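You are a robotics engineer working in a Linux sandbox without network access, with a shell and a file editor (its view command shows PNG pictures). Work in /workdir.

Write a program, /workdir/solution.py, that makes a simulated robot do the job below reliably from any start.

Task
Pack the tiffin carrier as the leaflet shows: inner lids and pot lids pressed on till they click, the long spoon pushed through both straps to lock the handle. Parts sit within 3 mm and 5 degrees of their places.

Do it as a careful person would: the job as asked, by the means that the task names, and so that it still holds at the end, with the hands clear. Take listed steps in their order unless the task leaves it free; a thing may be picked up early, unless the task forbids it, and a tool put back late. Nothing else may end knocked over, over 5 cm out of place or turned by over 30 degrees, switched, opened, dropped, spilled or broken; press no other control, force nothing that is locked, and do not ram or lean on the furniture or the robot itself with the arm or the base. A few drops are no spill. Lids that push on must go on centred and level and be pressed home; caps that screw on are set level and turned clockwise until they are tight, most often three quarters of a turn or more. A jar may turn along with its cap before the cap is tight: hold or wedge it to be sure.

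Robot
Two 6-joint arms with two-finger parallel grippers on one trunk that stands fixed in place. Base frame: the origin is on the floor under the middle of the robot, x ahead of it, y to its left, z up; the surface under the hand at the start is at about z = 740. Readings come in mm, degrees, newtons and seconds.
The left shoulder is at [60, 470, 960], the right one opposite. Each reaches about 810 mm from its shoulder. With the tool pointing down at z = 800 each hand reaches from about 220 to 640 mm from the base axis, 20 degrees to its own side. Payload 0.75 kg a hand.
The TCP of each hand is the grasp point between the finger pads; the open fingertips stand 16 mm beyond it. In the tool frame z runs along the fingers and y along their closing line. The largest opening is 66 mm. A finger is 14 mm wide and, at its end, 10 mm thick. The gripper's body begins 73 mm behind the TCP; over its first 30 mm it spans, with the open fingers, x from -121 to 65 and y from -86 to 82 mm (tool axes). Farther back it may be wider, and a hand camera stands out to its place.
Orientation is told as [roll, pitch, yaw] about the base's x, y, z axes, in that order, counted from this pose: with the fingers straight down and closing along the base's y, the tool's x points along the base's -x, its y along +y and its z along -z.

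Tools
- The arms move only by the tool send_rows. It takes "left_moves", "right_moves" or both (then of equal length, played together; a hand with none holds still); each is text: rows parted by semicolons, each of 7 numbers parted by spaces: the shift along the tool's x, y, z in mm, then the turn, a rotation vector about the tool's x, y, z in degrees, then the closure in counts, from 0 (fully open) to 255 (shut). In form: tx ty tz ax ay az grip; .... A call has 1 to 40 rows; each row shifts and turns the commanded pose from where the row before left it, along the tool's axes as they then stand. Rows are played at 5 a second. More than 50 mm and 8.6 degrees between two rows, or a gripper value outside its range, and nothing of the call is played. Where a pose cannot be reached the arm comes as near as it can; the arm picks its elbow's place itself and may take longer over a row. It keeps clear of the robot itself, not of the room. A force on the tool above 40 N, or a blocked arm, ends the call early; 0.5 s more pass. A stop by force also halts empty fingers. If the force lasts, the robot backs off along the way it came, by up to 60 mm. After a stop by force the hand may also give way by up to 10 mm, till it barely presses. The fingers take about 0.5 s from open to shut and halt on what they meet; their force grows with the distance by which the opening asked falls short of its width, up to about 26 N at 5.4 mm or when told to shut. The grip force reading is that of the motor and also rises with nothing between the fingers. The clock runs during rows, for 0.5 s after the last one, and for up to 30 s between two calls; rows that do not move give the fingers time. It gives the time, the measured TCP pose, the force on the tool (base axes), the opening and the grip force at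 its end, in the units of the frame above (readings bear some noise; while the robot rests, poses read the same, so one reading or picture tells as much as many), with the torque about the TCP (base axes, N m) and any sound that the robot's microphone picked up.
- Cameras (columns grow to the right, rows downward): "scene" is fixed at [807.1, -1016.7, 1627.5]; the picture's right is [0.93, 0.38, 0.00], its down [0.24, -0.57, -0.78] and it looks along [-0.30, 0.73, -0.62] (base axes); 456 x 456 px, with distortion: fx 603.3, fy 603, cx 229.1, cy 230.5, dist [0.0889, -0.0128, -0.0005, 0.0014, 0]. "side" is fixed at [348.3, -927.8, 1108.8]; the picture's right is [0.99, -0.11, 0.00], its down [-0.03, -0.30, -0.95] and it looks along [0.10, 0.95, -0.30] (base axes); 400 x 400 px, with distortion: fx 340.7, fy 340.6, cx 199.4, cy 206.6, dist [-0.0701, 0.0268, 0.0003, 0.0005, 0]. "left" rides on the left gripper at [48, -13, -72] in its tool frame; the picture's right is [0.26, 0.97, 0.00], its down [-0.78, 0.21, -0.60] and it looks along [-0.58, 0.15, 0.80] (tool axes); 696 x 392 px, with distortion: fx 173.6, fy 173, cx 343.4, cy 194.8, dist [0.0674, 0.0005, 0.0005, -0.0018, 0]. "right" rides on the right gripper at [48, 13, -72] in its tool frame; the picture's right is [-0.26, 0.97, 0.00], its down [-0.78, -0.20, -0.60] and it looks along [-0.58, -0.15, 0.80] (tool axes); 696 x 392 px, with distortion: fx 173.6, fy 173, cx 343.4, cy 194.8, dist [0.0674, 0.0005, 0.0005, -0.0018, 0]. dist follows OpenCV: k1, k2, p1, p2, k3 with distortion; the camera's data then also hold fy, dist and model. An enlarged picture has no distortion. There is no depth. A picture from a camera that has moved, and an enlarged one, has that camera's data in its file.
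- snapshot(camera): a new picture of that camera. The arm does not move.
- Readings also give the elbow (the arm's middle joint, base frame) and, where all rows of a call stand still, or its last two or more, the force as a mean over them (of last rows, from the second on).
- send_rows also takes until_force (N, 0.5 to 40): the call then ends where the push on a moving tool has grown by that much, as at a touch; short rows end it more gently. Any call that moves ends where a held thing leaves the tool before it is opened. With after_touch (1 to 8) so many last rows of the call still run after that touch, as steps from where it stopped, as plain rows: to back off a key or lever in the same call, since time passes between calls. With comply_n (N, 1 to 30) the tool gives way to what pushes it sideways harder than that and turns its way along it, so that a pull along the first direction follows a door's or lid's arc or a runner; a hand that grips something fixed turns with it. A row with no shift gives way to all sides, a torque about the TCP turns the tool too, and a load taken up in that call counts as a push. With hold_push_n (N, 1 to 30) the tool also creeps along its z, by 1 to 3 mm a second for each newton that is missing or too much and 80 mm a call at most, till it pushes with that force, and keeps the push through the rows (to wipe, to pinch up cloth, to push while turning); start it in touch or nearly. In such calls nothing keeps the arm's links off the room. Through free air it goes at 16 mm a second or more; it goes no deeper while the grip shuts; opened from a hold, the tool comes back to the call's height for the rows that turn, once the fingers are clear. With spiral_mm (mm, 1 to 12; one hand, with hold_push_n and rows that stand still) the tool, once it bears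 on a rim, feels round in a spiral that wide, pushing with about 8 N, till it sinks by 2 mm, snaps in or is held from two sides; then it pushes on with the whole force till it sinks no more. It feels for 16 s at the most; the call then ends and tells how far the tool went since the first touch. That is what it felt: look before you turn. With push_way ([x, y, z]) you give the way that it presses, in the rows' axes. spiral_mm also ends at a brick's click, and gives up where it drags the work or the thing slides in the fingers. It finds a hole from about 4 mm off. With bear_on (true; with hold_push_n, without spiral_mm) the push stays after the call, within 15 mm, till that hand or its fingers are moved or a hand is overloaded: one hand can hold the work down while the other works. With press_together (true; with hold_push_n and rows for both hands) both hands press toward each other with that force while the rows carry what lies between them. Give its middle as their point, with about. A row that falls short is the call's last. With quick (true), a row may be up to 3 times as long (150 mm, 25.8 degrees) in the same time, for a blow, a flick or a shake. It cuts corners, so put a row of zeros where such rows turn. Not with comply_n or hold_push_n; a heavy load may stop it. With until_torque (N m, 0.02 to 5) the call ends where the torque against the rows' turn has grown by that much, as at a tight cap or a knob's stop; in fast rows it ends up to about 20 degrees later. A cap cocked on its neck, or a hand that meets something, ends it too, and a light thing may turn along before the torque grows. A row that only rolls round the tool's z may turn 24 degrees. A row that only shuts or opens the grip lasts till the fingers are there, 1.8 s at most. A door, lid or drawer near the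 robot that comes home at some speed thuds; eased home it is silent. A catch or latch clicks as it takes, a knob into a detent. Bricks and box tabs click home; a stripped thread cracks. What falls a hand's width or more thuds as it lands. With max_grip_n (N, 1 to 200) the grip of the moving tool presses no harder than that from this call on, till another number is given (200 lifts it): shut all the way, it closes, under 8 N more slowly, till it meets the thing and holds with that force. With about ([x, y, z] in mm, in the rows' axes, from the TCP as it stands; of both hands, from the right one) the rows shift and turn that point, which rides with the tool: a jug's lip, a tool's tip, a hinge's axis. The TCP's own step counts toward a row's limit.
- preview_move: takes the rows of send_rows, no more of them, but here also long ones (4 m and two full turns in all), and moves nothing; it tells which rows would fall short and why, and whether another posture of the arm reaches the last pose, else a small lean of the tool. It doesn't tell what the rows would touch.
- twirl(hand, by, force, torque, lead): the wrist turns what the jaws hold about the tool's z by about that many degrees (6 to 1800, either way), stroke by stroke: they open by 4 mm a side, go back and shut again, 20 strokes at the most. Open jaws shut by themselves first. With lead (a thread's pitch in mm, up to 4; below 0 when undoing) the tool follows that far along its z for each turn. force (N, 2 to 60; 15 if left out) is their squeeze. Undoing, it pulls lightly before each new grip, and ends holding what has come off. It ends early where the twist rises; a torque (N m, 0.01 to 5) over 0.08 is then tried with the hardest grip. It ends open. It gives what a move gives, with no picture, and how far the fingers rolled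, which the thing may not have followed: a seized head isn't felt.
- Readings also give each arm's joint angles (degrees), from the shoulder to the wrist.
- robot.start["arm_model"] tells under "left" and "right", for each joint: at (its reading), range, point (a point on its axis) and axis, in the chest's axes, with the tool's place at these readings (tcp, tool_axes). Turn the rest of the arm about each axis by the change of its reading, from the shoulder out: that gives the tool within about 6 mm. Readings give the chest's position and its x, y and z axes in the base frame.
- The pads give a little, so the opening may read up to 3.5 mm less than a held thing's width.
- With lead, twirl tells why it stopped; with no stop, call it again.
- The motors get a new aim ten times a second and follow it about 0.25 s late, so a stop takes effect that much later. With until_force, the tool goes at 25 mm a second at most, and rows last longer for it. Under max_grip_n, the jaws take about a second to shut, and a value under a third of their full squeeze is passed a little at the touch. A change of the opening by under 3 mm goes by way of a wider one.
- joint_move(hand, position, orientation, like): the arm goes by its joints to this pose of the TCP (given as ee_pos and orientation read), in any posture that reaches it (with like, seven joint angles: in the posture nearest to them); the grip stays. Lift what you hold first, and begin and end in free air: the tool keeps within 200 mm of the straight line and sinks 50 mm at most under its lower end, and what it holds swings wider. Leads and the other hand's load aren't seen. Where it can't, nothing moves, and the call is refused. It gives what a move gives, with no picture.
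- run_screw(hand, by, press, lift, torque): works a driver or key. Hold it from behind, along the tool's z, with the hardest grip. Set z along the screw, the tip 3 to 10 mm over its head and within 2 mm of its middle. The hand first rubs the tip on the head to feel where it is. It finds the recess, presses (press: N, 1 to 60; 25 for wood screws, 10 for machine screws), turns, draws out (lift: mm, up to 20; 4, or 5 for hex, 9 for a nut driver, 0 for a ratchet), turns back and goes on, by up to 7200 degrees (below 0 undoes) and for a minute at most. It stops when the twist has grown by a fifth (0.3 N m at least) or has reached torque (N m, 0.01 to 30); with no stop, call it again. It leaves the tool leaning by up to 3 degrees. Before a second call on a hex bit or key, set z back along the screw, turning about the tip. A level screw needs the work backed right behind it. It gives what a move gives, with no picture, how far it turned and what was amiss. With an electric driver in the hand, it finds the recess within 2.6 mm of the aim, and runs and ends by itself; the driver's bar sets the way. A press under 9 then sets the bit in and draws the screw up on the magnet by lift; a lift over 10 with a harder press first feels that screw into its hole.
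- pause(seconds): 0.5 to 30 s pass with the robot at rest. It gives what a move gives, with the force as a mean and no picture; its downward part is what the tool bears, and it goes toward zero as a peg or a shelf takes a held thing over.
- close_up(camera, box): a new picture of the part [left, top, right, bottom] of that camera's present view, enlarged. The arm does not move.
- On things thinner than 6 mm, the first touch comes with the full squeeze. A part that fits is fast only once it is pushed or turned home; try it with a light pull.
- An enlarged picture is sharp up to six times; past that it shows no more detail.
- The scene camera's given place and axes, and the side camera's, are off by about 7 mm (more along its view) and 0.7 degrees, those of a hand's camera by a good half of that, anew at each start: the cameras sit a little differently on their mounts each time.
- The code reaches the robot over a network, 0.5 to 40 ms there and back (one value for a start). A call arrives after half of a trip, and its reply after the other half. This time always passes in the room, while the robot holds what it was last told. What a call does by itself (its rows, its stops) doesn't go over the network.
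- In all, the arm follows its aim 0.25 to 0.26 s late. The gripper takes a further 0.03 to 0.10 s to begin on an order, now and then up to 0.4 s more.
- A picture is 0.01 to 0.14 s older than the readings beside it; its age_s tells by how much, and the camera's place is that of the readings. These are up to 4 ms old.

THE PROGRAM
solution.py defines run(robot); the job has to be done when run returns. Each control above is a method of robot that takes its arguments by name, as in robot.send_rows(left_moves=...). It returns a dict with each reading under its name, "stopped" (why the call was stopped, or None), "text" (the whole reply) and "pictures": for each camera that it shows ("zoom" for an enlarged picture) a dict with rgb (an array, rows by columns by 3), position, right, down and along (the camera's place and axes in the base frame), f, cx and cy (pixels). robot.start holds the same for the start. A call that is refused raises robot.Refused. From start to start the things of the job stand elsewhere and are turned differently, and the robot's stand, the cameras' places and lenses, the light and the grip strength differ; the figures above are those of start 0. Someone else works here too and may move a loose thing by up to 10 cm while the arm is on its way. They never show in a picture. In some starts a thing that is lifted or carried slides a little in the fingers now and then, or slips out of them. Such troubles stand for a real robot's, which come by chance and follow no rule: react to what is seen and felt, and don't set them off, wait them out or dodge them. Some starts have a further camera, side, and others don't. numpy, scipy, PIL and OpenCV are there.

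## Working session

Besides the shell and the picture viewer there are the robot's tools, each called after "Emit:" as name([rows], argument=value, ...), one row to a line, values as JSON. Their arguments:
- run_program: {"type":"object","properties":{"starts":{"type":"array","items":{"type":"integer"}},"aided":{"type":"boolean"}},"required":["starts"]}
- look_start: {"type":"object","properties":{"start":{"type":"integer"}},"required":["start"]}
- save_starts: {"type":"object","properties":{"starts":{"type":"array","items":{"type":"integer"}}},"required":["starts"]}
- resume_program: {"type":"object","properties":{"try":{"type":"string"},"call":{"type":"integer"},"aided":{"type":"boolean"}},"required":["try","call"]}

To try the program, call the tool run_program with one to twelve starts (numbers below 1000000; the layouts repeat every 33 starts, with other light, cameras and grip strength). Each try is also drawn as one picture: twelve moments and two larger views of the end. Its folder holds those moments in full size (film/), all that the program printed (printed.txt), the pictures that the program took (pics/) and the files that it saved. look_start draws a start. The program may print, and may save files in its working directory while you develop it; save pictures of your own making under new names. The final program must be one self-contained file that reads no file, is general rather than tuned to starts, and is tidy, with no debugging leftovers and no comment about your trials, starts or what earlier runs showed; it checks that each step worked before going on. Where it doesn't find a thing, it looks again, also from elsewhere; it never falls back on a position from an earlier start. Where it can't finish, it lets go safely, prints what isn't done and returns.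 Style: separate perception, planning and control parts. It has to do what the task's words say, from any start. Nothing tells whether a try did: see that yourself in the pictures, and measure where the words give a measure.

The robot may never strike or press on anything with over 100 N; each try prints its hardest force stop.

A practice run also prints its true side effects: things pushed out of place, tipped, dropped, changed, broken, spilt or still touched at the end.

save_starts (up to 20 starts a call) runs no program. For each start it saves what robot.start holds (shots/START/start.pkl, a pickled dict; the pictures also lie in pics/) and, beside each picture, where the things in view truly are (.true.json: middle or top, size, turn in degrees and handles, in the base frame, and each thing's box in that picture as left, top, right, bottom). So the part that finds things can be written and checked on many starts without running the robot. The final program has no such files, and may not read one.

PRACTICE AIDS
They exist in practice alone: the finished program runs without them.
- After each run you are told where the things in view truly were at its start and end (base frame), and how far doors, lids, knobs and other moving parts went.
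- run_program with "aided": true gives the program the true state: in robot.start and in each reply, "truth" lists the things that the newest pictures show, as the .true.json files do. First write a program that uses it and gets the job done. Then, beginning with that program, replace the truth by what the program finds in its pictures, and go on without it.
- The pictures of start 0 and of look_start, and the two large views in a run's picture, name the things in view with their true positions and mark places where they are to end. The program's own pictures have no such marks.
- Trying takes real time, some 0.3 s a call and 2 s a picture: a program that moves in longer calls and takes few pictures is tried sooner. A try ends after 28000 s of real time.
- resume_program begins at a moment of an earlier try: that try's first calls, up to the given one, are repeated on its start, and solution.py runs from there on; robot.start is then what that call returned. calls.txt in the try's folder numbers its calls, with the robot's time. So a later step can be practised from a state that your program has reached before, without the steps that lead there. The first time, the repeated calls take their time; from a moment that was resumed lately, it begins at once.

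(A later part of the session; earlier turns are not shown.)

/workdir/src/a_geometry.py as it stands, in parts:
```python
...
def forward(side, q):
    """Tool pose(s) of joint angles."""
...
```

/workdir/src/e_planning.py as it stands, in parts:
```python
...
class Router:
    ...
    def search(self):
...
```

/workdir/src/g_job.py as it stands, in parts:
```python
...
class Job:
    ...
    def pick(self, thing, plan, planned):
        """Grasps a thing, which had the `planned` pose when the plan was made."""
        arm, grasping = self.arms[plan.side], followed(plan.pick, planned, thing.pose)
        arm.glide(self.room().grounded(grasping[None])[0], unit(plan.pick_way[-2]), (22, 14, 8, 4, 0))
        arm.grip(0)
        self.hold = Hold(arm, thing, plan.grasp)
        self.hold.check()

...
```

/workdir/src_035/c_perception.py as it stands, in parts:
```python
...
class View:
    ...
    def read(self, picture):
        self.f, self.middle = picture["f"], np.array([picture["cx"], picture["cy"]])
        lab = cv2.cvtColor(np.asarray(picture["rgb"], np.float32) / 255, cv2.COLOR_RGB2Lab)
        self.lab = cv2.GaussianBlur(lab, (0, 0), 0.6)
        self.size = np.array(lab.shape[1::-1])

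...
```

```bash
cd /workdir; grep -vE "glide|bear|align|route" runs/036_start229/log.txt | cut -c1-520 | tail -22; for s in 201 203 205 208 210 224; do echo "#### $s"; awk '/tipped on purpose/{p=1} /== pick spoon/{p=0} p' runs/036_start$s/log.txt | grep -E "pick|put down|MISHAP|lifted|grasp|missing" | cut -c1-150; done
```

```text
[157 245]    lifted hand(6.9 -3.0 -2.0)(-1.8 -0.3 -5.7) lean 1.7/2 w 2.9 98/85
[161 257]    !! stopped in row 8 (left hand): the held thing left the tool; the commanded pose is now the measured one None
[161 257]    MISHAP stopped in row 8 (left hand): the held thing left the tool; the commanded pose is now the measured one  q (-76.2 34.2 69.3 33.2 59.0 -44.8) first (-76.9 27.7 77.7 24.0 50.8 -47.5) last (-74.7 40.1 60.5 41.0 65.0 -40.4) F (1.0 -6.0 -0.2)
[200 322] survey missing [] board (462.1 -28.5) l(-0.1 -0.0 -0.0 1.3 0.5 3.7)(1.9 -1.0 2.2) r(0.6 0.3 -0.1 -1.4 -1.2 -0.1)(0.3 1.5 1.4)
[200 322]     dal tier(417.2 -28.9 804.1) rice tier(416.7 -28.8 755.1) frame(417.2 -28.7 751.1) rasam tier(233.8 -40.9 746.7) empty tier(402.5 -189.3 751.6) carrier lid(572.7 -28.5 751.3) inner lid(385.6 309.5 752.4) inner lid(432.6 122.4 752.4) pot lid(605.3 -413.0 750.9) pot lid(428.6 -304.2 751.2) cashew pot(513.6 -413.0 751.0) spice pot(518.2 -304.2 751.1) rest(314.3 -4.3 750.7) spoon(314.8 -21.3 770.3)^14 handle(338.3 -329.7 750.5)
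[200 322] == pick rasam tier right rating 32 tilt 8 heading 100>90 
[204 354]    !! SHORT , approached as far as the arm can: row 4 (row 4: the arm would meet the robot's body; short by 6.0 mm and 0.0 degrees)
right joints allow a turn about the tool's z of: [70.0, -10.0]
chest position: [
[204 354]    MISHAP the right hand doesn't get where it was sent 2297/76 150/72
[205 354]    !! SHORT , approached as far as the arm can: row 1 (row 1: the arm would meet the robot's body; short by 6.0 mm and 0.0 degrees)
right joints allow a turn about the tool's z of: [70.0, -10.0]
chest position: [
[205 354]    MISHAP the right hand doesn't get where it was sent 
[241 416] survey missing [] board (462.1 -28.5) l(-0.1 -0.0 -0.0 1.3 0.5 3.7)(1.9 -1.0 2.2) r(0.6 0.3 -0.1 -1.4 -1.2 -0.1)(0.3 1.5 1.4)
[241 416]     dal tier(417.2 -29.1 804.3) rice tier(416.7 -29.1 755.3) frame(417.2 -29.0 751.3) rasam tier(234.0 -40.9 746.9) empty tier(402.6 -189.4 751.7) carrier lid(572.8 -28.7 751.5) inner lid(385.9 309.4 752.3) inner lid(432.8 122.4 752.5) pot lid(428.2 -304.1 752.0) pot lid(605.0 -413.0 750.9) cashew pot(513.2 -412.7 751.2) spice pot(518.0 -304.1 751.4) rest(314.4 -4.3 750.7) spoon(315.0 -21.6 770.2)^7 handle(338.2 -329.5 751.3)
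[241 416] == pick rasam tier right rating 32 tilt 1 heading 120>110 
[245 450]    !! SHORT , approached as far as the arm can: row 3 (row 3: the arm would meet the robot's body; short by 9.0 mm and 1.0 degrees)
right joints allow a turn about the tool's z of: [220.0, -130.0]
chest position:
[245 450]    MISHAP the right hand doesn't get where it was sent 2220/75 137/82
[245 450] end cpu 144
#### 201
[332 455]    MISHAP tipped on purpose 262/67 505/77
[368 520] survey missing [] board (465.2 23.2) l(-0.5 -0.2 -0.4 3.1 0.7 -0.9)(2.2 0.3 -0.2) r(0.5 0.1 -0.2 -0.7 -1.9 -1.7)(4.9 5.9 -4.0)
[368 520] == pick handle right rating 26 tilt 33 heading -94>99 
[379 552]    grasp: seen-survey (-0.5 -0.8 -0.2) tool err (-0.2 -0.1 0.9) width 15.0 2212/74 250/89 483/88
[382 554]    lifted hand(-0.2 -0.3 -0.0)(-0.0 -0.5 -0.2) lean 0.6/0 w 15.0 140/91
#### 203
[352 555]    MISHAP tipped on purpose 180/89 323/91
[388 619] survey missing [] board (509.8 63.6) l(1.1 0.2 0.1 -5.1 -0.3 0.6)(6.8 -0.3 -7.5) r(0.3 0.5 -0.2 -3.0 0.4 -1.2)(1.7 2.0 -1.5)
[388 619] == pick handle right rating 16 tilt 41 heading -88>105 
[399 651]    grasp: seen-survey (-0.3 -1.6 -0.4) tool err (0.4 0.4 1.5) width 14.9 2599/79 180/90 324/93
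[402 654]    lifted hand(0.7 0.1 -1.3)(0.3 -1.7 -1.0) lean 1.9/0 w 14.9 132/89
#### 205
[354 536]    MISHAP tipped on purpose 272/77 510/81
[390 601] survey missing [] board (510.8 20.5) l(0.4 -0.5 0.2 -1.1 0.1 -1.6)(-0.9 0.8 -4.5) r(-0.2 0.0 -0.2 0.8 0.2 -2.7)(1.4 0.4 -2.1)
[390 601] == pick handle right rating 24 tilt 33 heading -95>99 
[401 636]    grasp: seen-survey (-1.3 -1.7 -0.2) tool err (-0.4 -0.1 1.3) width 14.7 2348/80 250/88 482/86
[404 639]    lifted hand(-1.8 -0.2 0.8)(0.1 0.9 0.4) lean 1.5/0 w 14.7 128/91
#### 208
[307 413]    MISHAP tipped on purpose 264/81 504/82
[343 476] survey missing [] board (508.9 -31.0) l(-0.8 0.2 -0.7 1.9 -0.1 4.0)(5.4 -0.6 -7.0) r(-0.3 0.0 -0.2 0.4 2.7 1.6)(3.6 2.8 -4.3)
[343 476] == pick handle right rating 27 tilt 36 heading -73>101 
[354 516]    grasp: seen-survey (-0.8 -1.3 -0.5) tool err (0.1 -0.3 1.5) width 15.0 2579/81 268/76 514/87
[357 518]    lifted hand(0.7 -0.0 -0.7)(-0.7 -1.3 -0.9) lean 1.1/1 w 15.0 143/93
#### 210
[275 401]    MISHAP tipped on purpose 256/84 480/88
[311 466] survey missing [] board (513.4 -33.6) l(0.2 -0.2 0.1 -1.2 -0.2 2.0)(0.7 4.3 -0.6) r(0.6 0.2 0.2 -3.4 -0.7 2.9)(-3.0 1.4 -4.4)
[311 466] == pick handle right rating 27 tilt 33 heading -91>97 
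[322 504]    grasp: seen-survey (-0.3 -0.9 0.6) tool err (0.7 -0.0 5.1) width 14.9 2385/67 263/80 494/80
[325 507]    lifted hand(1.3 -0.1 -0.3)(-0.1 -0.4 -0.4) lean 0.7/0 w 14.9 123/86
#### 224
[322 426]    MISHAP tipped on purpose 268/75 509/73
[358 491] survey missing [] board (461.3 23.4) l(-0.7 0.1 0.5 3.5 -0.2 -2.2)(-3.1 2.4 -3.5) r(0.7 -0.0 -0.2 -1.3 -0.8 2.2)(2.3 0.4 -3.2)
[358 491] == pick handle right rating 26 tilt 33 heading -96>99 
[369 524]    grasp: seen-survey (0.2 -1.2 -1.0) tool err (0.2 -0.8 0.8) width 14.8 1954/72 248/88 479/88
[372 526]    lifted hand(-0.6 -0.2 1.1)(-0.4 0.7 0.3) lean 1.1/1 w 14.8 129/91
```

View /workdir/runs/036_start220/film.png

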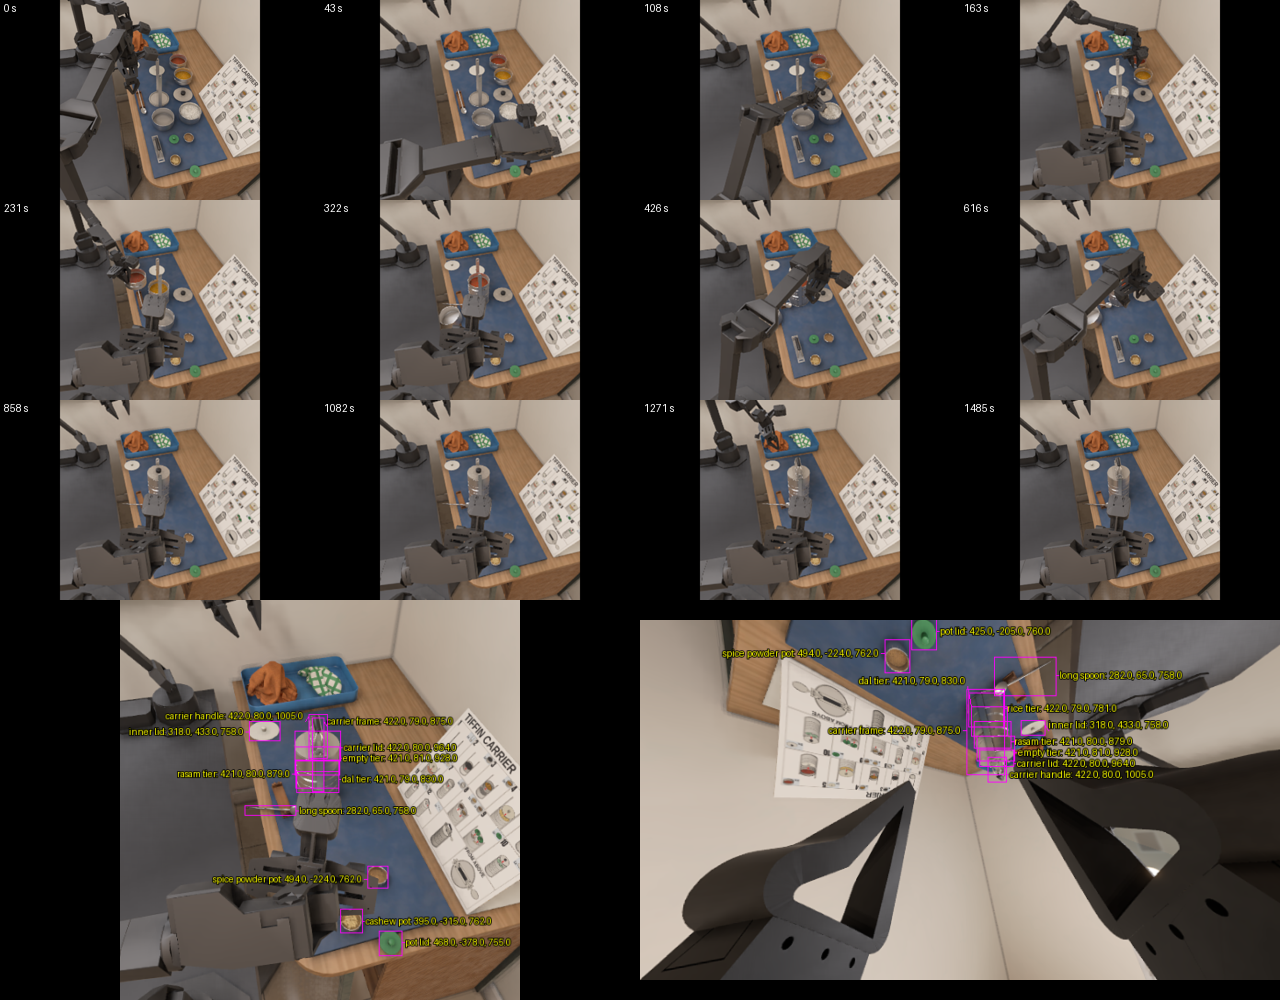

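View /workdir/runs/036_start229/film.png

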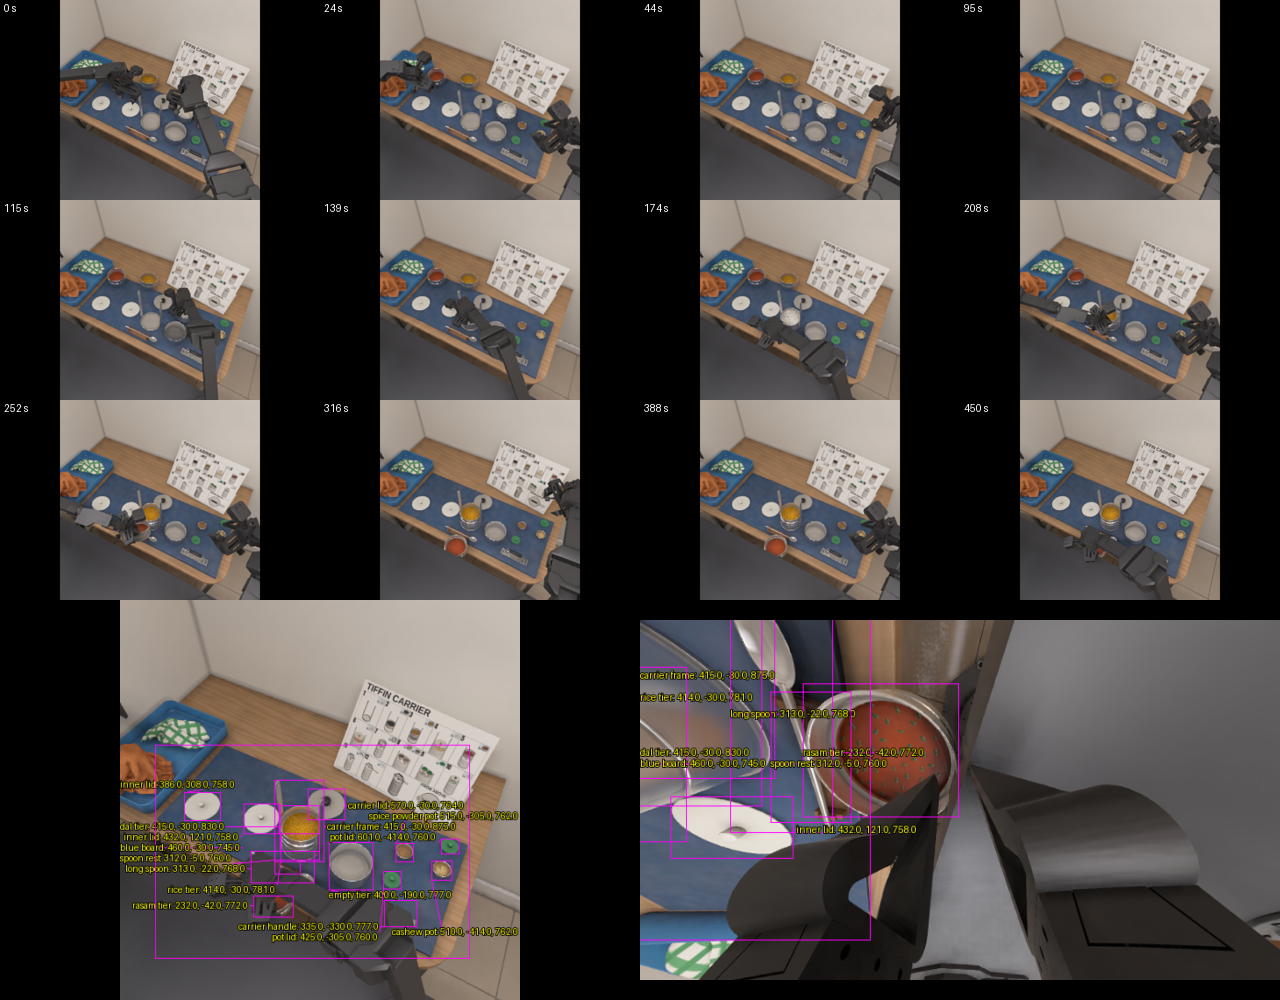

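```bash
cd /workdir; ls runs | sed 's/_.*//' | uniq -c | tr '\n' ' '; cat > /tmp/sl.py <<'EOF'
exec(open('/workdir/dev/rep.py').read())
import glob,re
for d in sorted(glob.glob('/workdir/runs/0[23]*_start*')):
    try: L=open(d+'/log.txt').read().split('\n')
    except: continue
    last='';pick='';t0=0;forced=False
    for i,l in enumerate(L):
        if '== pick' in l: pick=' '.join(l.split('== pick')[1].split('rating')[0].split()); forced=False
        if 'FORCED' in l: forced=True
        if 'grasp:' in l: t0=float(l.split()[1][:-1])
        if re.search(r'\] +(lifted|align|grasp|put down)',l): last=l.split(']')[1].split()[0]
        if 'MISHAP' in l and ('left the tool' in l or 'not in the fingers' in l) and not forced:
            m=re.search(r' q \(([^)]*)\)',l); side=pick.split()[-1]
            p=forward(side,rad(np.array(m.group(1).split(),float)))[:3,3].round() if m else ''
            nxt=next((x for x in L[i:] if 'survey missing' in x),'')
            print(d[-12:],pick,'| after',last,'%.0fs'%(float(l.split()[1][:-1])-t0),p,nxt.split('missing')[-1].split('board (')[0], nxt.split('board (')[-1][:12])
EOF
OMP_NUM_THREADS=1 python3 /tmp/sl.py; cat dev/rep.py
```

```text
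      1 003       1 004       2 005       3 006       1 007       2 008       1 009       1 010       3 011       1 012       1 013       1 014       1 015       1 016      12 017       2 018       2 019       4 020       4 021       4 022       6 023       2 024       4 025      12 026       6 027      12 028       1 029      12 030      12 031      12 033       1 034      12 035      12 036 s/021_start3 pot lid right | after put 17s   
s/022_start0 rice tier right | after grasp: 4s [ 496. -115.  868.]  []  462.1 16.2) 
s/023_start0 spoon right | after grasp: 0s   []  462.4 16.2) 
/023_start10 rasam tier left | after lifted 7s [516. 179. 906.]  []  509.4 -30.9)
/023_start10 rasam tier left | after grasp: 3s [595. 126. 867.]  []  509.4 -30.9)
/023_start10 carrier lid right | after lifted 12s [ 344.  -61. 1051.]  ['carrier lid']  509.4 -30.9)
/023_start16 cashew pot right | after lifted 7s [ 346. -207.  926.]  ['pot']  458.3 20.4) 
/025_start10 pot lid right | after lifted 7s [ 381. -180.  830.]  []  509.4 -30.6)
/026_start11 spoon right | after grasp: 0s   []  459.2 69.8) 
/026_start28 empty tier left | after grasp: 3s   []  507.5 76.2) 
/026_start28 spoon right | after lifted 7s [ 432. -183.  873.]  []  507.5 76.2) 
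s/026_start7 spice pot right | after grasp: 3s   []  512.2 20.1) 
s/028_start1 dal tier left | after align 19s [388. 159. 896.]  ['tier']  511.7 127.5)
/028_start11 rasam tier left | after grasp: 3s   []  459.1 70.1) 
/028_start11 rasam tier left | after grasp: 4s [620. 335. 853.]  []  459.1 70.1) 
/028_start21 rasam tier left | after grasp: 3s   []  460.6 -33.8)
/028_start21 rasam tier left | after grasp: 4s [640. 242. 853.]  []  460.6 -33.8)
s/028_start8 rice tier right | after grasp: 3s   []  461.8 -84.9)
s/028_start8 rice tier right | after grasp: 4s [ 504. -208.  849.]  []  461.8 -84.9)
s/028_start8 dal tier left | after grasp: 3s   []  461.8 -84.9)
s/028_start8 dal tier left | after grasp: 4s [548.  51. 849.]  []  461.8 -84.9)
/030_start34 cashew pot right | after put 10s [354. -23. 790.]  []  511.8 128.1)
/030_start51 spice pot right | after grasp: 2s   []  464.8 -28.0)
/030_start51 spice pot right | after grasp: 3s [ 618. -341.  822.]  []  464.8 -28.0)
/030_start56 spice pot right | after grasp: 0s   []  464.0 21.4) 
/030_start57 rice tier right | after grasp: 4s [ 502. -121.  852.]  []  463.6 20.3) 
/030_start57 spoon right | after align* 35s [ 414. -113.  989.]  []  463.6 20.3) 
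/030_start59 rasam tier left | after align* 24s [337. -21. 940.]  []  461.5 23.5) 
/030_start59 cashew pot left | after grasp: 2s [435.   7. 954.]  []  461.5 23.5) 
033_start113 inner lid left | after grasp: 0s   []  457.4 -25.3)
033_start120 spoon right | after grasp: 0s   []  460.4 -34.2)
033_start120 spoon right | after grasp: 0s   []  460.4 -34.2)
033_start120 spoon right | after grasp: 0s   []  460.4 -34.2)
033_start125 rasam tier left | after lifted 7s [483. 224. 871.]  []  462.2 23.7) 
033_start125 cashew pot right | after lifted 7s [ 411. -245.  831.]  []  462.2 23.7) 
033_start125 spoon right | after align* 46s [ 421. -206.  998.]  []  462.2 23.7) 
033_start125 spoon right | after grasp: 0s   []  462.2 23.7) 
033_start125 spoon right | after grasp: 0s   []  462.2 23.7) 
033_start125 spoon right | after grasp: 1s [ 464. -209.  777.]  []  462.2 23.7) 
033_start125 spoon right | after grasp: 0s   []  462.2 23.7) 
033_start125 spoon right | after grasp: 0s   []  462.2 23.7) 
033_start125 spoon right | after grasp: 0s   
033_start141 rice tier right | after lifted 9s [455. -76. 924.]  []  513.9 69.7) 
033_start141 dal tier left | after lifted 8s [504. 259. 897.]  []  513.9 69.7) 
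s/033_start5 rice tier right | after grasp: 3s   []  509.6 64.4) 
s/033_start5 rice tier right | after grasp: 4s [575. -46. 858.]  []  509.6 64.4) 
035_start330 handle right | after lifted 13s [ 443.  -99. 1065.]  ['handle']  462.6 16.0) 
035_start343 spoon right | after align* 36s [410. -33. 993.]  []  454.9 72.1) 
035_start348 rice tier right | after grasp: 3s   []  465.2 -27.8)
035_start348 rice tier right | after grasp: 4s [ 498. -178.  851.]  []  465.2 -27.8)
035_start354 spice pot right | after lifted 7s [ 389. -215.  816.]  []  464.2 20.8) 
035_start355 rasam tier left | after grasp: 3s   []  467.6 18.8) 
035_start355 rasam tier left | after grasp: 4s [567. 331. 851.]  []  467.6 18.8) 
036_start220 empty tier left | after lifted 8s [225.  48. 975.]  ['spoon']  457.4 70.1) 
036_start229 rasam tier left | after align 15s [289. -68. 941.]  []  462.1 -28.5)
# replay of logged fits
exec(open('/workdir/dev/pv.py').read())
import pickle,glob,re
class Run:
    def __init__(s,name):
        s.name=name; s.d='/workdir/runs/'+name; s.ev=pickle.load(open(s.d+'/events.pkl','rb'))
        s.files=sorted(glob.glob(s.d+'/pics/*zoom.png'),key=lambda f:int(re.findall(r'(\d+)_zoom',f)[0]))
        s.pics={e['index']:e for k,n,e in s.ev if k=='pic'}
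        for kind in('follow','round','stock','noway'): setattr(s,kind,[(n,e) for k,n,e in s.ev if k==kind])
    def views(s,recs):
        out=[]; models={}; idle=[]
        for d in recs:
            p=dict(s.pics[d['index']]); p['rgb']=cv2.imread(s.files[d['index']-1])[...,::-1]
            if 'camera' in d:
                if 'idle' in d: idle=s.views(d['idle'])
                elif p['cam']!='scene': idle=s.views([dict([x for x in s.stock[0][1]['views'] if s.pics[x['index']]['cam']==p['cam']][0],index=d['index'],opening=28)])
                v=Watch(p,d['camera'],[own,*idle])
            else:
                m=models.setdefault(p['cam'],ArmModel(p['cam'],d['told'])); m.error=d['error'].copy(); own=v=View(p,m,d['opening'])
            v.index=d['index']; v.truth=p['truth']; v.cam=p['cam']; out.append(v)
        return out
    def case(s,e):
        return s.views(e['views']),[(SHAPES[k],p) for k,p in e['parts']],[Target([(SHAPES[k],p) for k,p in ps],T,np.zeros(6)) for ps,T in e['others']]
def table_of(e,key='before'):
    t=Table(e['board']); t.things=[Thing(n,k,T.copy(),p,c) for n,k,T,p,c in e[key]]; return t
def shown(views,t,others):
    return [Match(v,t,[b for o in others for b in o.bodies(v)],[t],6) for v in views]
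def drawn(views,table,which=lambda t:True):
    ms=[m for th in table.things if which(th) for m in shown(views,single(th.shape,th.pose,np.zeros(6)),table.blockers(th))]
    return [draw(v,ms) for v in views]

def all_round(t,views,watches,th,spread,pivot,step=None,guesses=()):
    j=Job.__new__(Job); j.table=t; j.watch=lambda v,x:watches; j.steps=[s for s in leaflet() if s.name==step] or leaflet()
    return t.see(views,th,spread,pivot,j.sight_carrier(views,th,True),guesses)
```

```bash
cd /workdir; cat src/d_finding.py
```

```text
# ======================================================================================
# Perception: finding the board and the things on it
# ======================================================================================

class Chart:
    """Views laid onto a level plane and merged, on a grid of x (rows) and y (columns)."""
    CELL = 2.0

    def __init__(self, views, low=(170, -640), high=(810, 640)):
        self.views, self.low = views, np.array(low, float)
        self.size = ((np.array(high) - low) / self.CELL).astype(int)
        self.grid = self.low + self.CELL * np.stack(np.indices(self.size), -1)

    def merge(self, z, measure):
        """The mean over the views of a measure of their colours, and how well each cell is seen."""
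        total, weights = 0, 0
        plane = np.dstack([self.grid, np.full(self.size, z)]).astype(np.float32)
        for view in self.views:
            camera = view.camera()
            points = cv2.transform(plane, inv(camera)[:3])
            pixels = view.pixels(points).astype(np.float32)
            free = cv2.erode(cv2.remap(view.free(), pixels, None, cv2.INTER_NEAREST) * (points[..., 2] > 15), np.ones((5, 5)))
            weight = free * (np.float32(camera[2, 3] - z) / np.sqrt(np.einsum("ijk,ijk->ij", points, points)))**3
            total, weights = total + weight * measure(view.colours(pixels)), weights + weight
        return total / (weights + 0.05), weights

    def edges(self, z):
        """Edges as complex numbers whose angle is twice that of their normal."""
        def doubled(lab):
            gx, gy = (cv2.Scharr(lab, cv2.CV_32F, *d) / 16 for d in ((0, 1), (1, 0)))
            square = ((gx + 1j * gy)**2).sum(2)
            return square / (np.abs(square) + 40)
        merged = self.merge(z, doubled)[0]
        return sum(k * cv2.GaussianBlur(part, (0, 0), 0.7) for k, part in ((1, merged.real), (1j, merged.imag)))

    def correlator(self, field):
        """A function that sums the field over weighted offsets, from every cell."""
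        padded = [fft.next_fast_len(n + 110) for n in self.size]
        spectrum = fft.fft2(field.astype(np.complex64), padded)

        def correlate(offsets, weights):
            kernel = np.zeros(padded, np.complex64)
            np.add.at(kernel, tuple((offsets / self.CELL).round().astype(int).T), weights)
            return fft.ifft2(spectrum * fft.fft2(kernel).conj()).real[:self.size[0], :self.size[1]]
        return correlate


def guess_board(views):
    """The pose of the board's top, roughly: the oblong that is blue inside and not around."""
    chart = Chart(views)
    blue, _ = chart.merge(BOARD_TOP, lambda lab: np.tanh(-(lab[..., 2] + 4) / 4))
    correlate, offsets = chart.correlator(blue), box(np.arange(-450, 451, 4), np.arange(-195, 196, 4), [0])[:, :2]
    beyond = (np.abs(offsets) - BOARD_HALF).max(1)
    best = []
    for yaw in rad(np.arange(-110, -69, 2.5)):
        score = correlate(offsets @ turn("z", -yaw)[:2, :2], np.select([beyond < -40, beyond < 0], [0.3, 1], -1))
        best.append((score.max(), yaw, chart.grid.reshape(-1, 2)[score.argmax()]))
    _, yaw, middle = max(best, key=lambda found: found[0])
    return shift(*middle, BOARD_TOP) @ turn("z", yaw)


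def single(shape, start, spread, parent=None):
    return Target([(shape, np.eye(4))], start, spread, shape.height * UP / 2, parent)


def calibrate(views):
    """Fits the arms' models to the fingers and the board; returns the board."""
    models = list({view.model.side: view.model for view in views}.values())
    fit(views, [Fingers()], unknowns=models, widths=(25, 12, 5, 2.5), search=False)
    board = single(SHAPES["board"], guess_board(views), [30, 30, 0, 0, 0, 2])
    fit(views, [board, Fingers()], unknowns=[board, *models], widths=(35, 20, 10, 5, 2.5, 1.5), search=False)
    return board


def best_views(views, target, count):
    """The views that show most of a target, most finely."""
    def worth(view):
        points = target.edges(view, [])[:, :3]
        steepness = -unit(points) @ view.camera()[2, :3]
        return (view.f / norm(points, axis=1) * steepness**2).sum()
    return sorted(views, key=worth)[::-1][:count]


def beyond_board(board, place):
    """How far a place lies beyond the board's nearest edge, and the way outwards."""
    local = apply(inv(board), [place[0], place[1], BOARD_TOP])[:2]
    beyond = np.abs(local) - BOARD_HALF
    k = beyond.argmax()
    return beyond[k], board[:3, k] * np.sign(local[k])


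def resting_poses(shape, board, place, yaw, level):
    """How a thing whose outline at that level is at a place may lie: on the board, its edge or the table."""
    beyond, out = beyond_board(board, place)
    flat = shift(*place, BOARD_TOP) @ turn("z", yaw)
    foot = shape.cloud[shape.cloud[:, 2] <= 4]
    reach = (foot @ flat[:3, :3].T @ out).max()
    poses = [flat] * int(beyond < 8) + [shift(z=TABLE_TOP - BOARD_TOP) @ flat] * int(beyond > reach - 8)
    if -6 < beyond < reach + 8:
        tilt = np.arctan2(BOARD_TOP - TABLE_TOP, reach + max(beyond - 0.3 * level, 0))
        tilted = at(twist(np.r_[0, 0, 0, tilt * np.cross([0, 0, 1], out)]) @ flat, flat[:3, 3])
        poses.append(shift(*-level * np.sin(tilt) * out) @ shift(z=reach * np.sin(tilt) + TABLE_TOP - BOARD_TOP) @ tilted)
    return poses


def surface(views, target, points, others=()):
    """The median colour (Lab) of some points of a target, and how grainy it is there."""
    samples = []
    for view in views:
        seen = apply(target.in_camera(view), points)
        bodies = [body for other in others for body in other.bodies(view)]
        pixels = view.pixels(seen[view.shows(seen, bodies)])[None]
        if pixels.shape[1] > len(points) / 2:
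            beside = [view.colours(pixels + step)[0, :, 0] for step in ([2, 0], [-2, 0], [0, 2], [0, -2])]
            colours = view.colours(pixels)[0]
            samples.append(np.median(np.c_[colours, np.abs(colours[:, 0] - np.mean(beside, 0))], axis=0))
    return np.median(samples, axis=0) if samples else np.zeros(4)


@dataclass
class Sought:
    """How many of a kind there are, the level of their outline, and where their colour is taken."""
    count: int
    level: float
    spots: list
    fits: callable = lambda *colours: True


SOUGHT = {
    "tier": Sought(4, 53, [rings((8, 38), (16, 38), (24, 38))]),
    "carrier lid": Sought(1, 5, [rings((7, LID_HEIGHT)), rings((38, 10))], lambda knob, dome: knob[0] < 0.7 * dome[0]),
    "inner lid": Sought(2, 1, [rings((4, 17)), rings((25, 2), (40, 2))],
                        lambda knob, disc: knob[0] > 0.7 * disc[0] > 35 and norm(disc[1:3]) < 25),
    "frame": Sought(1, 2, []),
    "pot lid": Sought(2, 5, [rings((14, 6))], lambda disc: disc[1] < -12),
    "pot": Sought(2, 24, [rings((5, 17), (10, 17))], lambda filling: filling[2] > 8 and filling[1] > -12),
    "rest": Sought(1, 4, [box(span(-40, 40), [-12, 12], [4])], lambda wood: wood[1] > 3),
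    "spoon": Sought(1, 0, [rings((6, -3)) + [SPOON_BOWL, 0, 0]], lambda bowl: bowl[0] > 40),
    "handle": Sought(1, 2, [box(span(-25, 25), [0], [HANDLE_GRIP]), box([-55, 55], span(-12, 12), [3])],
                     lambda grip, plate: grip[0] < min(50, 0.8 * plate[0])),
    "fallen handle": Sought(0, 26, [apply(HANDLE_FALLEN, box(span(-25, 25), [0], [HANDLE_GRIP]))], lambda grip: grip[0] < 50),
}
SPOON_LIFTS = SPOON_ON_REST[2, 3], SPOON_DEPTH - 2
# In the frame's axes: the spoon left in the near hole, lying level or hanging from it, and rolled any way.
SPOON_IN_HOLE = np.array([shift(STRAP_AT, 0, STRAP_HOLE) @ turn("y", rad(droop)) @ shift(x=out) @ turn("x", rad(roll))
                          for droop, out in [(0, -40), (0, -20), *itertools.product((18, 33), range(-10, 91, 25))]
                          for roll in (0, 55, -55)])
# How far over its seat a thing lies that has come down on the carrier beside it.
ASIDE = {"tier": 5, "carrier lid": 5, "inner lid": TIER_HEIGHT - TIER_LEDGE, "pot": 0, "pot lid": POT_PLUG - POT_HEIGHT}


@dataclass
class Sighting:
    pose: np.ndarray
    agreement: float
    colours: list


class Finder:
    """Looks for things in a set of views."""

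    def __init__(self, views, board, low=(200, -640), high=(830, 640)):
        self.views, self.board, self.chart = views, board, Chart(views, low, high)
        self.on_edges = lru_cache(maxsize=None)(lambda z: self.chart.correlator(self.chart.edges(z)))

    def outline_peaks(self, shape, level, z, taken, count, near=None):
        """The places and yaws at which a shape's outline best lies on the chart's edges, anywhere or `near` a place."""
        rows = silhouette(shape.edges, shift(z=-1e4))
        rows = rows[np.abs(rows[:, 2] + 1e4 - level) < 7]
        points, normals = rows[:, :2], unit(rows[:, 4:2:-1] * [1, -1])
        round_one = np.ptp(norm(points, axis=1)) < 3
        yaws = [0.0] if round_one else np.arange(0, 2 * np.pi / shape.turns, 5 / shape.radius)
        # The spoon's shaft looks like any straight edge, so its bowl counts for more.
        weights = np.where((points[:, 0] > SPOON_BOWL - 21) & (shape is SHAPES["spoon"]), 2.7, 1)
        scores = np.array([self.on_edges(z)(points @ R.T, (normals @ R.T @ [1, 1j])**2 * weights / weights.sum())
                           for R in turn("z", yaws)[:, :2, :2]])
        score, peaks = scores.max(0), []
        if near is not None:
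            score[norm(self.chart.grid - near, axis=2) > 60] = 0
        for thing in taken:
            score[norm(self.chart.grid - thing.place[:2], axis=2) < 0.8 * thing.shape.cloud[:, 1].max()] = 0
        for _ in range(count):
            cell = np.unravel_index(score.argmax(), score.shape)
            peaks.append((score[cell], self.chart.grid[cell], yaws[scores[(slice(None), *cell)].argmax()]))
            score[norm(self.chart.grid - self.chart.grid[cell], axis=2) < 20] = 0
        return peaks

    def examine(self, kind, start, leeway, others):
        """Fits a thing near a pose; its sighting finds no agreement unless it has the right colours."""
        target, sought = single(SHAPES[kind], start, leeway), SOUGHT[kind]
        views = best_views(self.views, target, 6)
        fit(views, [target], others)
        colours = [surface(views, target, spot, others) for spot in sought.spots]
        return Sighting(target.pose(), target.agreement * (target.seen > 40 and sought.fits(*colours)), colours)

    def find(self, kind, count, known):
        """Sightings of up to so many things of a kind beside the known ones, the surest first."""
        shape, level = SHAPES[kind], SOUGHT[kind].level
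        taken = [thing for thing in known if (kind, thing.kind) != ("spoon", "rest")]
        others = [single(thing.shape, thing.pose, np.zeros(6)) for thing in known]
        peaks, tried, sightings = [], [], []
        for lift in SPOON_LIFTS if kind == "spoon" else (0, -7):
            peaks += [(*peak, max(lift, 0)) for peak in self.outline_peaks(shape, level, BOARD_TOP + level + lift, taken, count + 6)]
        for score, place, yaw, lift in sorted(peaks, key=lambda peak: -peak[0]):
            if any(norm(place - other) < 10 for other in tried) or beyond_board(self.board, place)[0] > 125:
                continue
            if score < 0.12 or sum(s.agreement > 0.8 for s in sightings) >= count:
                break
            tried.append(place)
            spins = np.arange(6) * np.pi / 6 if kind == "frame" else [0]
            lean = 1 if beyond_board(self.board, place)[0] < -8 else 4
            leeway = shape.leeway(3, lean, lean, 10 if kind == "frame" else 3)
            sightings.append(max((self.examine(kind, shift(z=lift) @ T @ turn("z", spin), leeway, others) for spin in spins
                                  for T in resting_poses(shape, self.board, place, yaw, level)), key=lambda s: s.agreement))
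        found = []
        for sighting in sorted(sightings, key=lambda s: -s.agreement):
            if sighting.agreement > 0.55 and all(norm((sighting.pose - s.pose)[:2, 3]) > 1.5 * shape.radius for s in found):
                found.append(sighting)
        return found[:count]


FILLINGS = {
    "tier": [("rasam tier", lambda c: c[1] - 0.3 * c[2]), ("dal tier", lambda c: c[2]),
             ("rice tier", lambda c: c[3]), ("empty tier", lambda c: 0)],
    "pot": [("cashew pot", lambda c: c[0] - 1.5 * c[1] + 3 * c[3]), ("spice pot", lambda c: 0)],
}


def named(kind, sightings, known):
    """Things of the sightings; tiers and pots are told apart by what they hold: red, yellow, grainy or pale."""
    left, things = list(sightings), []
    for name, likeness in FILLINGS.get(kind, ()):
        if all(thing.name != name for thing in known):
            things.append(Thing(name, kind, left.pop(np.argmax([likeness(s.colours[0]) for s in left])).pose))
    return things + [Thing(kind, kind, sighting.pose) for sighting in left]


def follow(views, parts, start, spread, others, pivot, guesses=()):
    """The target of some parts, fitted near a start; if they don't show there, it looks farther off and at other guesses."""
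    def attempt(begin, scale):
        target = Target(parts, begin, scale * np.array(spread, float), pivot)
        fit(views, [target], others)
        return target

    near = attempt(start, 1)
    if near.found or near.seen < 20:
        return near
    far = max((attempt(begin, 1) for begin in (attempt(start, 2.5).pose(), *guesses)), key=lambda target: target.support)
    return far if far.found and far.agreement > near.agreement + 0.12 and far.support > 1.25 * near.support else near


def gone_along(befores, afters, points, way):
    """How far some points have gone along a way between two sets of pictures from cameras at rest."""
    distances = np.arange(0, 15, 0.5)
    points, unlike = (points[:, None] + box(*[[-1, 1]] * 3)).reshape(-1, 3), np.zeros(len(distances))
    for pair in zip(befores, afters):
        shown = points[np.all([view.shows(apply(inv(view.camera()), points)) for view in pair], axis=0)]
        if len(shown):
            then, now = (view.colours(view.pixels(apply(inv(view.camera()), shown + np.outer(d, way)[:, None])))[..., 0]
                         for view, d in zip(pair, ([0], distances)))
            unlike += np.minimum(np.abs(now - then), 20).sum(1)
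    return distances[unlike.argmin()]


class Table:
    """What is known of the board and the things. The carrier is the frame with all that is packed."""

    def __init__(self, board):
        self.board, self.things = board, []

    @property
    def frame(self):
        return called(self.things, "frame")

    def blockers(self, *apart):
        return [single(thing.shape, thing.pose, np.zeros(6)) for thing in self.things if thing not in apart]

    def take_stock(self, views, step):
        """Finds the carrier and all that is loose anew; the thing of the step at hand may be either.

        Returns the kinds of which some were not found.
        """
        finder, missing = Finder(views, self.board), []
        fast = any(thing.closed for thing in self.things if thing.name == step.closes)
        self.things = [thing for thing in self.things if thing.packed and (fast or thing.name != step.name)]
        if self.things:
            loose = self.find_on_carrier(finder, step)
            if not self.see_carrier(views, *loose).found:
                self.things = [thing for thing in self.things if thing not in loose]
                missing += [] if self.search_carrier(finder) else ["frame"]
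                self.find_on_carrier(finder, step)
        for kind, sought in SOUGHT.items():
            count = sought.count - sum(thing.kind == kind for thing in self.things)
            sightings = finder.find(kind, count, self.things) if count else []
            if len(sightings) < count:
                missing.append(kind)
            if len(sightings) == count or kind not in FILLINGS:
                self.things += named(kind, sightings, self.things)
        for sighting in finder.find("fallen handle", 1, self.things) if "handle" in missing else ():
            self.things.append(Thing("handle", "fallen handle", sighting.pose))
            missing.remove("handle")
        if "frame" not in missing and not self.frame.packed:
            flip = self.frame.pose[:3, 0] @ (SHOULDER["right"] - self.frame.place) < 0
            self.frame.pose, self.frame.packed = upright(self.frame.pose) @ turn("z", np.pi * flip), True
        return missing

    def find_on_carrier(self, finder, step):
        """Looks for a step's thing on its seat, askew in it or beside it; returns it in a list if it is there."""
        if called(self.things, step.name):
            return []
        seat, leeway = self.frame.pose @ step.seat, SHAPES[step.kind].leeway(4, 3, 3, 3)
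        if step.kind == "handle":
            starts = [seat, shift(z=STRAP_TOP - step.seat[2, 3]) @ seat]
        elif step.kind == "spoon":
            starts, leeway[0] = self.frame.pose @ SPOON_IN_HOLE, 8
        else:
            level, lying = SOUGHT[step.kind].level, seat[2, 3] + ASIDE[step.kind]
            peaks = finder.outline_peaks(SHAPES[step.kind], level, lying + level, [], 2, near=seat[:2, 3])
            starts = [seat, *(shift(z=4) @ seat @ twist([0, 0, 0, *rad(5) * way]) for way in ring(1, 0, 4)),
                      *(shift(*place, lying) for _, place, _ in peaks)]
        best = max((finder.examine(step.kind, start, leeway, self.blockers()) for start in starts),
                   key=lambda sighting: sighting.agreement)
        found = [Thing(step.name, step.kind, best.pose, packed=True)] if best.agreement > 0.6 else []
        self.things += found
        return found

    def refine(self, views):
        """Fits the arms' models again, together with all the things."""
        models = list({view.model.side: view.model for view in views}.values())
        targets = [single(thing.shape, thing.pose, [2, 2, 0.5, 0.5, 0.5, 1]) for thing in self.things]
        board = single(SHAPES["board"], self.board, [3, 3, 0, 0, 0, 0.5])
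        fit(views, [*targets, board, Fingers()], unknowns=[*targets, board, *models], widths=(2.5, 1.5), search=False)
        self.board = board.pose()
        for thing, target in zip(self.things, targets):
            thing.pose = target.pose()

    def move_carrier(self, T):
        change = T @ inv(self.frame.pose)
        for thing in self.things:
            if thing.packed:
                thing.pose = change @ thing.pose

    def carrier(self, *apart):
        """The packed things by which the carrier is seen; the inner lids lie too deep for that."""
        return [thing for thing in self.things if thing.packed and thing.kind != "inner lid" and thing not in apart]

    def carrier_parts(self, *apart):
        return [(thing.shape, inv(self.frame.pose) @ thing.pose) for thing in self.carrier(*apart)]

    def carrier_top(self):
        return UP * max(thing.place[2] - self.frame.place[2] + thing.shape.height * (thing is not self.frame)
                        for thing in self.things if thing.packed)

    def around_carrier(self, *apart):
        return self.blockers(*self.carrier(*apart))

    def see_carrier(self, views, *apart):
        """Brings the carrier's pose up to date, as this hand sees it, without the help of the things `apart`."""
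        top = self.carrier_top()
        start = at(upright(self.frame.pose), [*apply(self.frame.pose, top)[:2], BOARD_TOP])
        target = follow(views, self.carrier_parts(*apart), start, [3, 3, 2, 0.3, 0.3, 1.5], self.around_carrier(*apart), top)
        if target.found:
            self.move_carrier(target.pose())
        return target

    def search_carrier(self, finder):
        """Looks for the carrier all over the board, by its topmost rim."""
        parts = self.carrier_parts()
        shape, part = max((p for p in parts if p[0] in (SHAPES["frame"], SHAPES["tier"])), key=lambda p: p[1][2, 3])
        level = SOUGHT["tier" if shape is SHAPES["tier"] else "frame"].level
        for _, place, _ in finder.outline_peaks(shape, level, BOARD_TOP + part[2, 3] + level, [], 4):
            targets = [Target(parts, shift(*place, BOARD_TOP) @ turn("z", yaw_of(self.frame.pose) + swing), [3, 3, 1, 0.3, 0.3, 6])
                       for swing in rad([0, 15, -15, 30, -30])]
            views = best_views(finder.views, targets[0], 5)
            for target in targets:
                fit(views, [target])
            best = max(targets, key=lambda target: target.agreement)
            if best.found:
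                self.move_carrier(best.pose())
                return True
        return False

    def see(self, views, thing, spread, pivot=None, watches=(), guesses=()):
        """Brings a thing's pose up to date, given how far off it may be; returns its target.

        With watches, the thing is at the carrier, and that is fitted along with it.
        """
        views, pivot = [*views, *watches], thing.shape.height * UP / 2 if pivot is None else pivot
        target = follow(views, [(thing.shape, np.eye(4))], thing.pose, spread, self.blockers(thing), pivot, guesses)
        if watches and not target.absent:
            self.fit_parts(views, thing, [target, *(watch.model for watch in watches)], search=False)
        if target.found:
            thing.pose = target.pose()
        return target

    def locate(self, watch):
        """The true pose of a far camera that has the whole table in view."""
        parts = [(SHAPES["board"], self.board), *((thing.shape, thing.pose) for thing in self.things)]
        fit([watch], [Target(parts, np.eye(4), np.zeros(6))], unknowns=[watch.model])
        return watch.camera()

    def fit_parts(self, views, apart, along=(), search=True):
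        """Fits the frame and the stray of each packed thing from it, `along` with other targets and cameras' models.

        The tiers centre one another, so their strays are drawn towards none.
        """
        def stray(thing):
            T = inv(self.frame.pose) @ thing.pose
            return shift(*-0.25 * (thing.kind == "tier") * T[:2, 3]) @ T

        frame = Target([(self.frame.shape, np.eye(4))], self.frame.pose, [1.5, 1.5, 1, 0.2, 0.2, 3], self.carrier_top())
        parts = {thing: single(thing.shape, stray(thing), thing.shape.leeway(1, 0, thing.kind == "handle", 1), frame)
                 for thing in self.carrier(self.frame, apart)}
        unknowns = [frame, *parts.values(), *along]
        targets = [unknown for unknown in unknowns if isinstance(unknown, Target)]
        fit(views, targets, self.blockers(self.frame, *parts, *[apart] * bool(along)), unknowns, (2.5, 1.5), search)
        for thing, target in {self.frame: frame, **parts}.items():
            thing.pose = target.pose()

    def lines_up(self, watch, apart):
        """Fits a far camera to the carrier, and the carrier's parts to its picture; tells whether the carrier showed in its place."""
        carrier = Target(self.carrier_parts(apart), self.frame.pose, np.zeros(6))
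        expected = apply(carrier.in_camera(watch), self.carrier_top())
        fit([watch], [carrier], self.around_carrier(apart), [watch.model], (3, 1.5))
        off = norm(np.cross(apply(carrier.in_camera(watch), self.carrier_top()), unit(expected)))
        if carrier.seen > 150 and carrier.agreement > 0.5 and off < 11:
            self.fit_parts([watch], apart)
            return True
        return False

    def gone(self, view, near, reach):
        """The loose things near a place that are well in a view but do not show."""
        gone = []
        for thing in self.things:
            if not thing.packed and norm((thing.place - near)[:2]) < reach + thing.shape.radius:
                target = single(thing.shape, thing.pose, [2.5, 2.5, 1.5, 1, 1, 1])
                fit([view], [target], self.blockers(thing))
                if target.seen > 0.6 * len(silhouette(thing.shape.edges, target.in_camera(view))) and target.agreement < 0.35:
                    gone.append(thing)
        return gone
```

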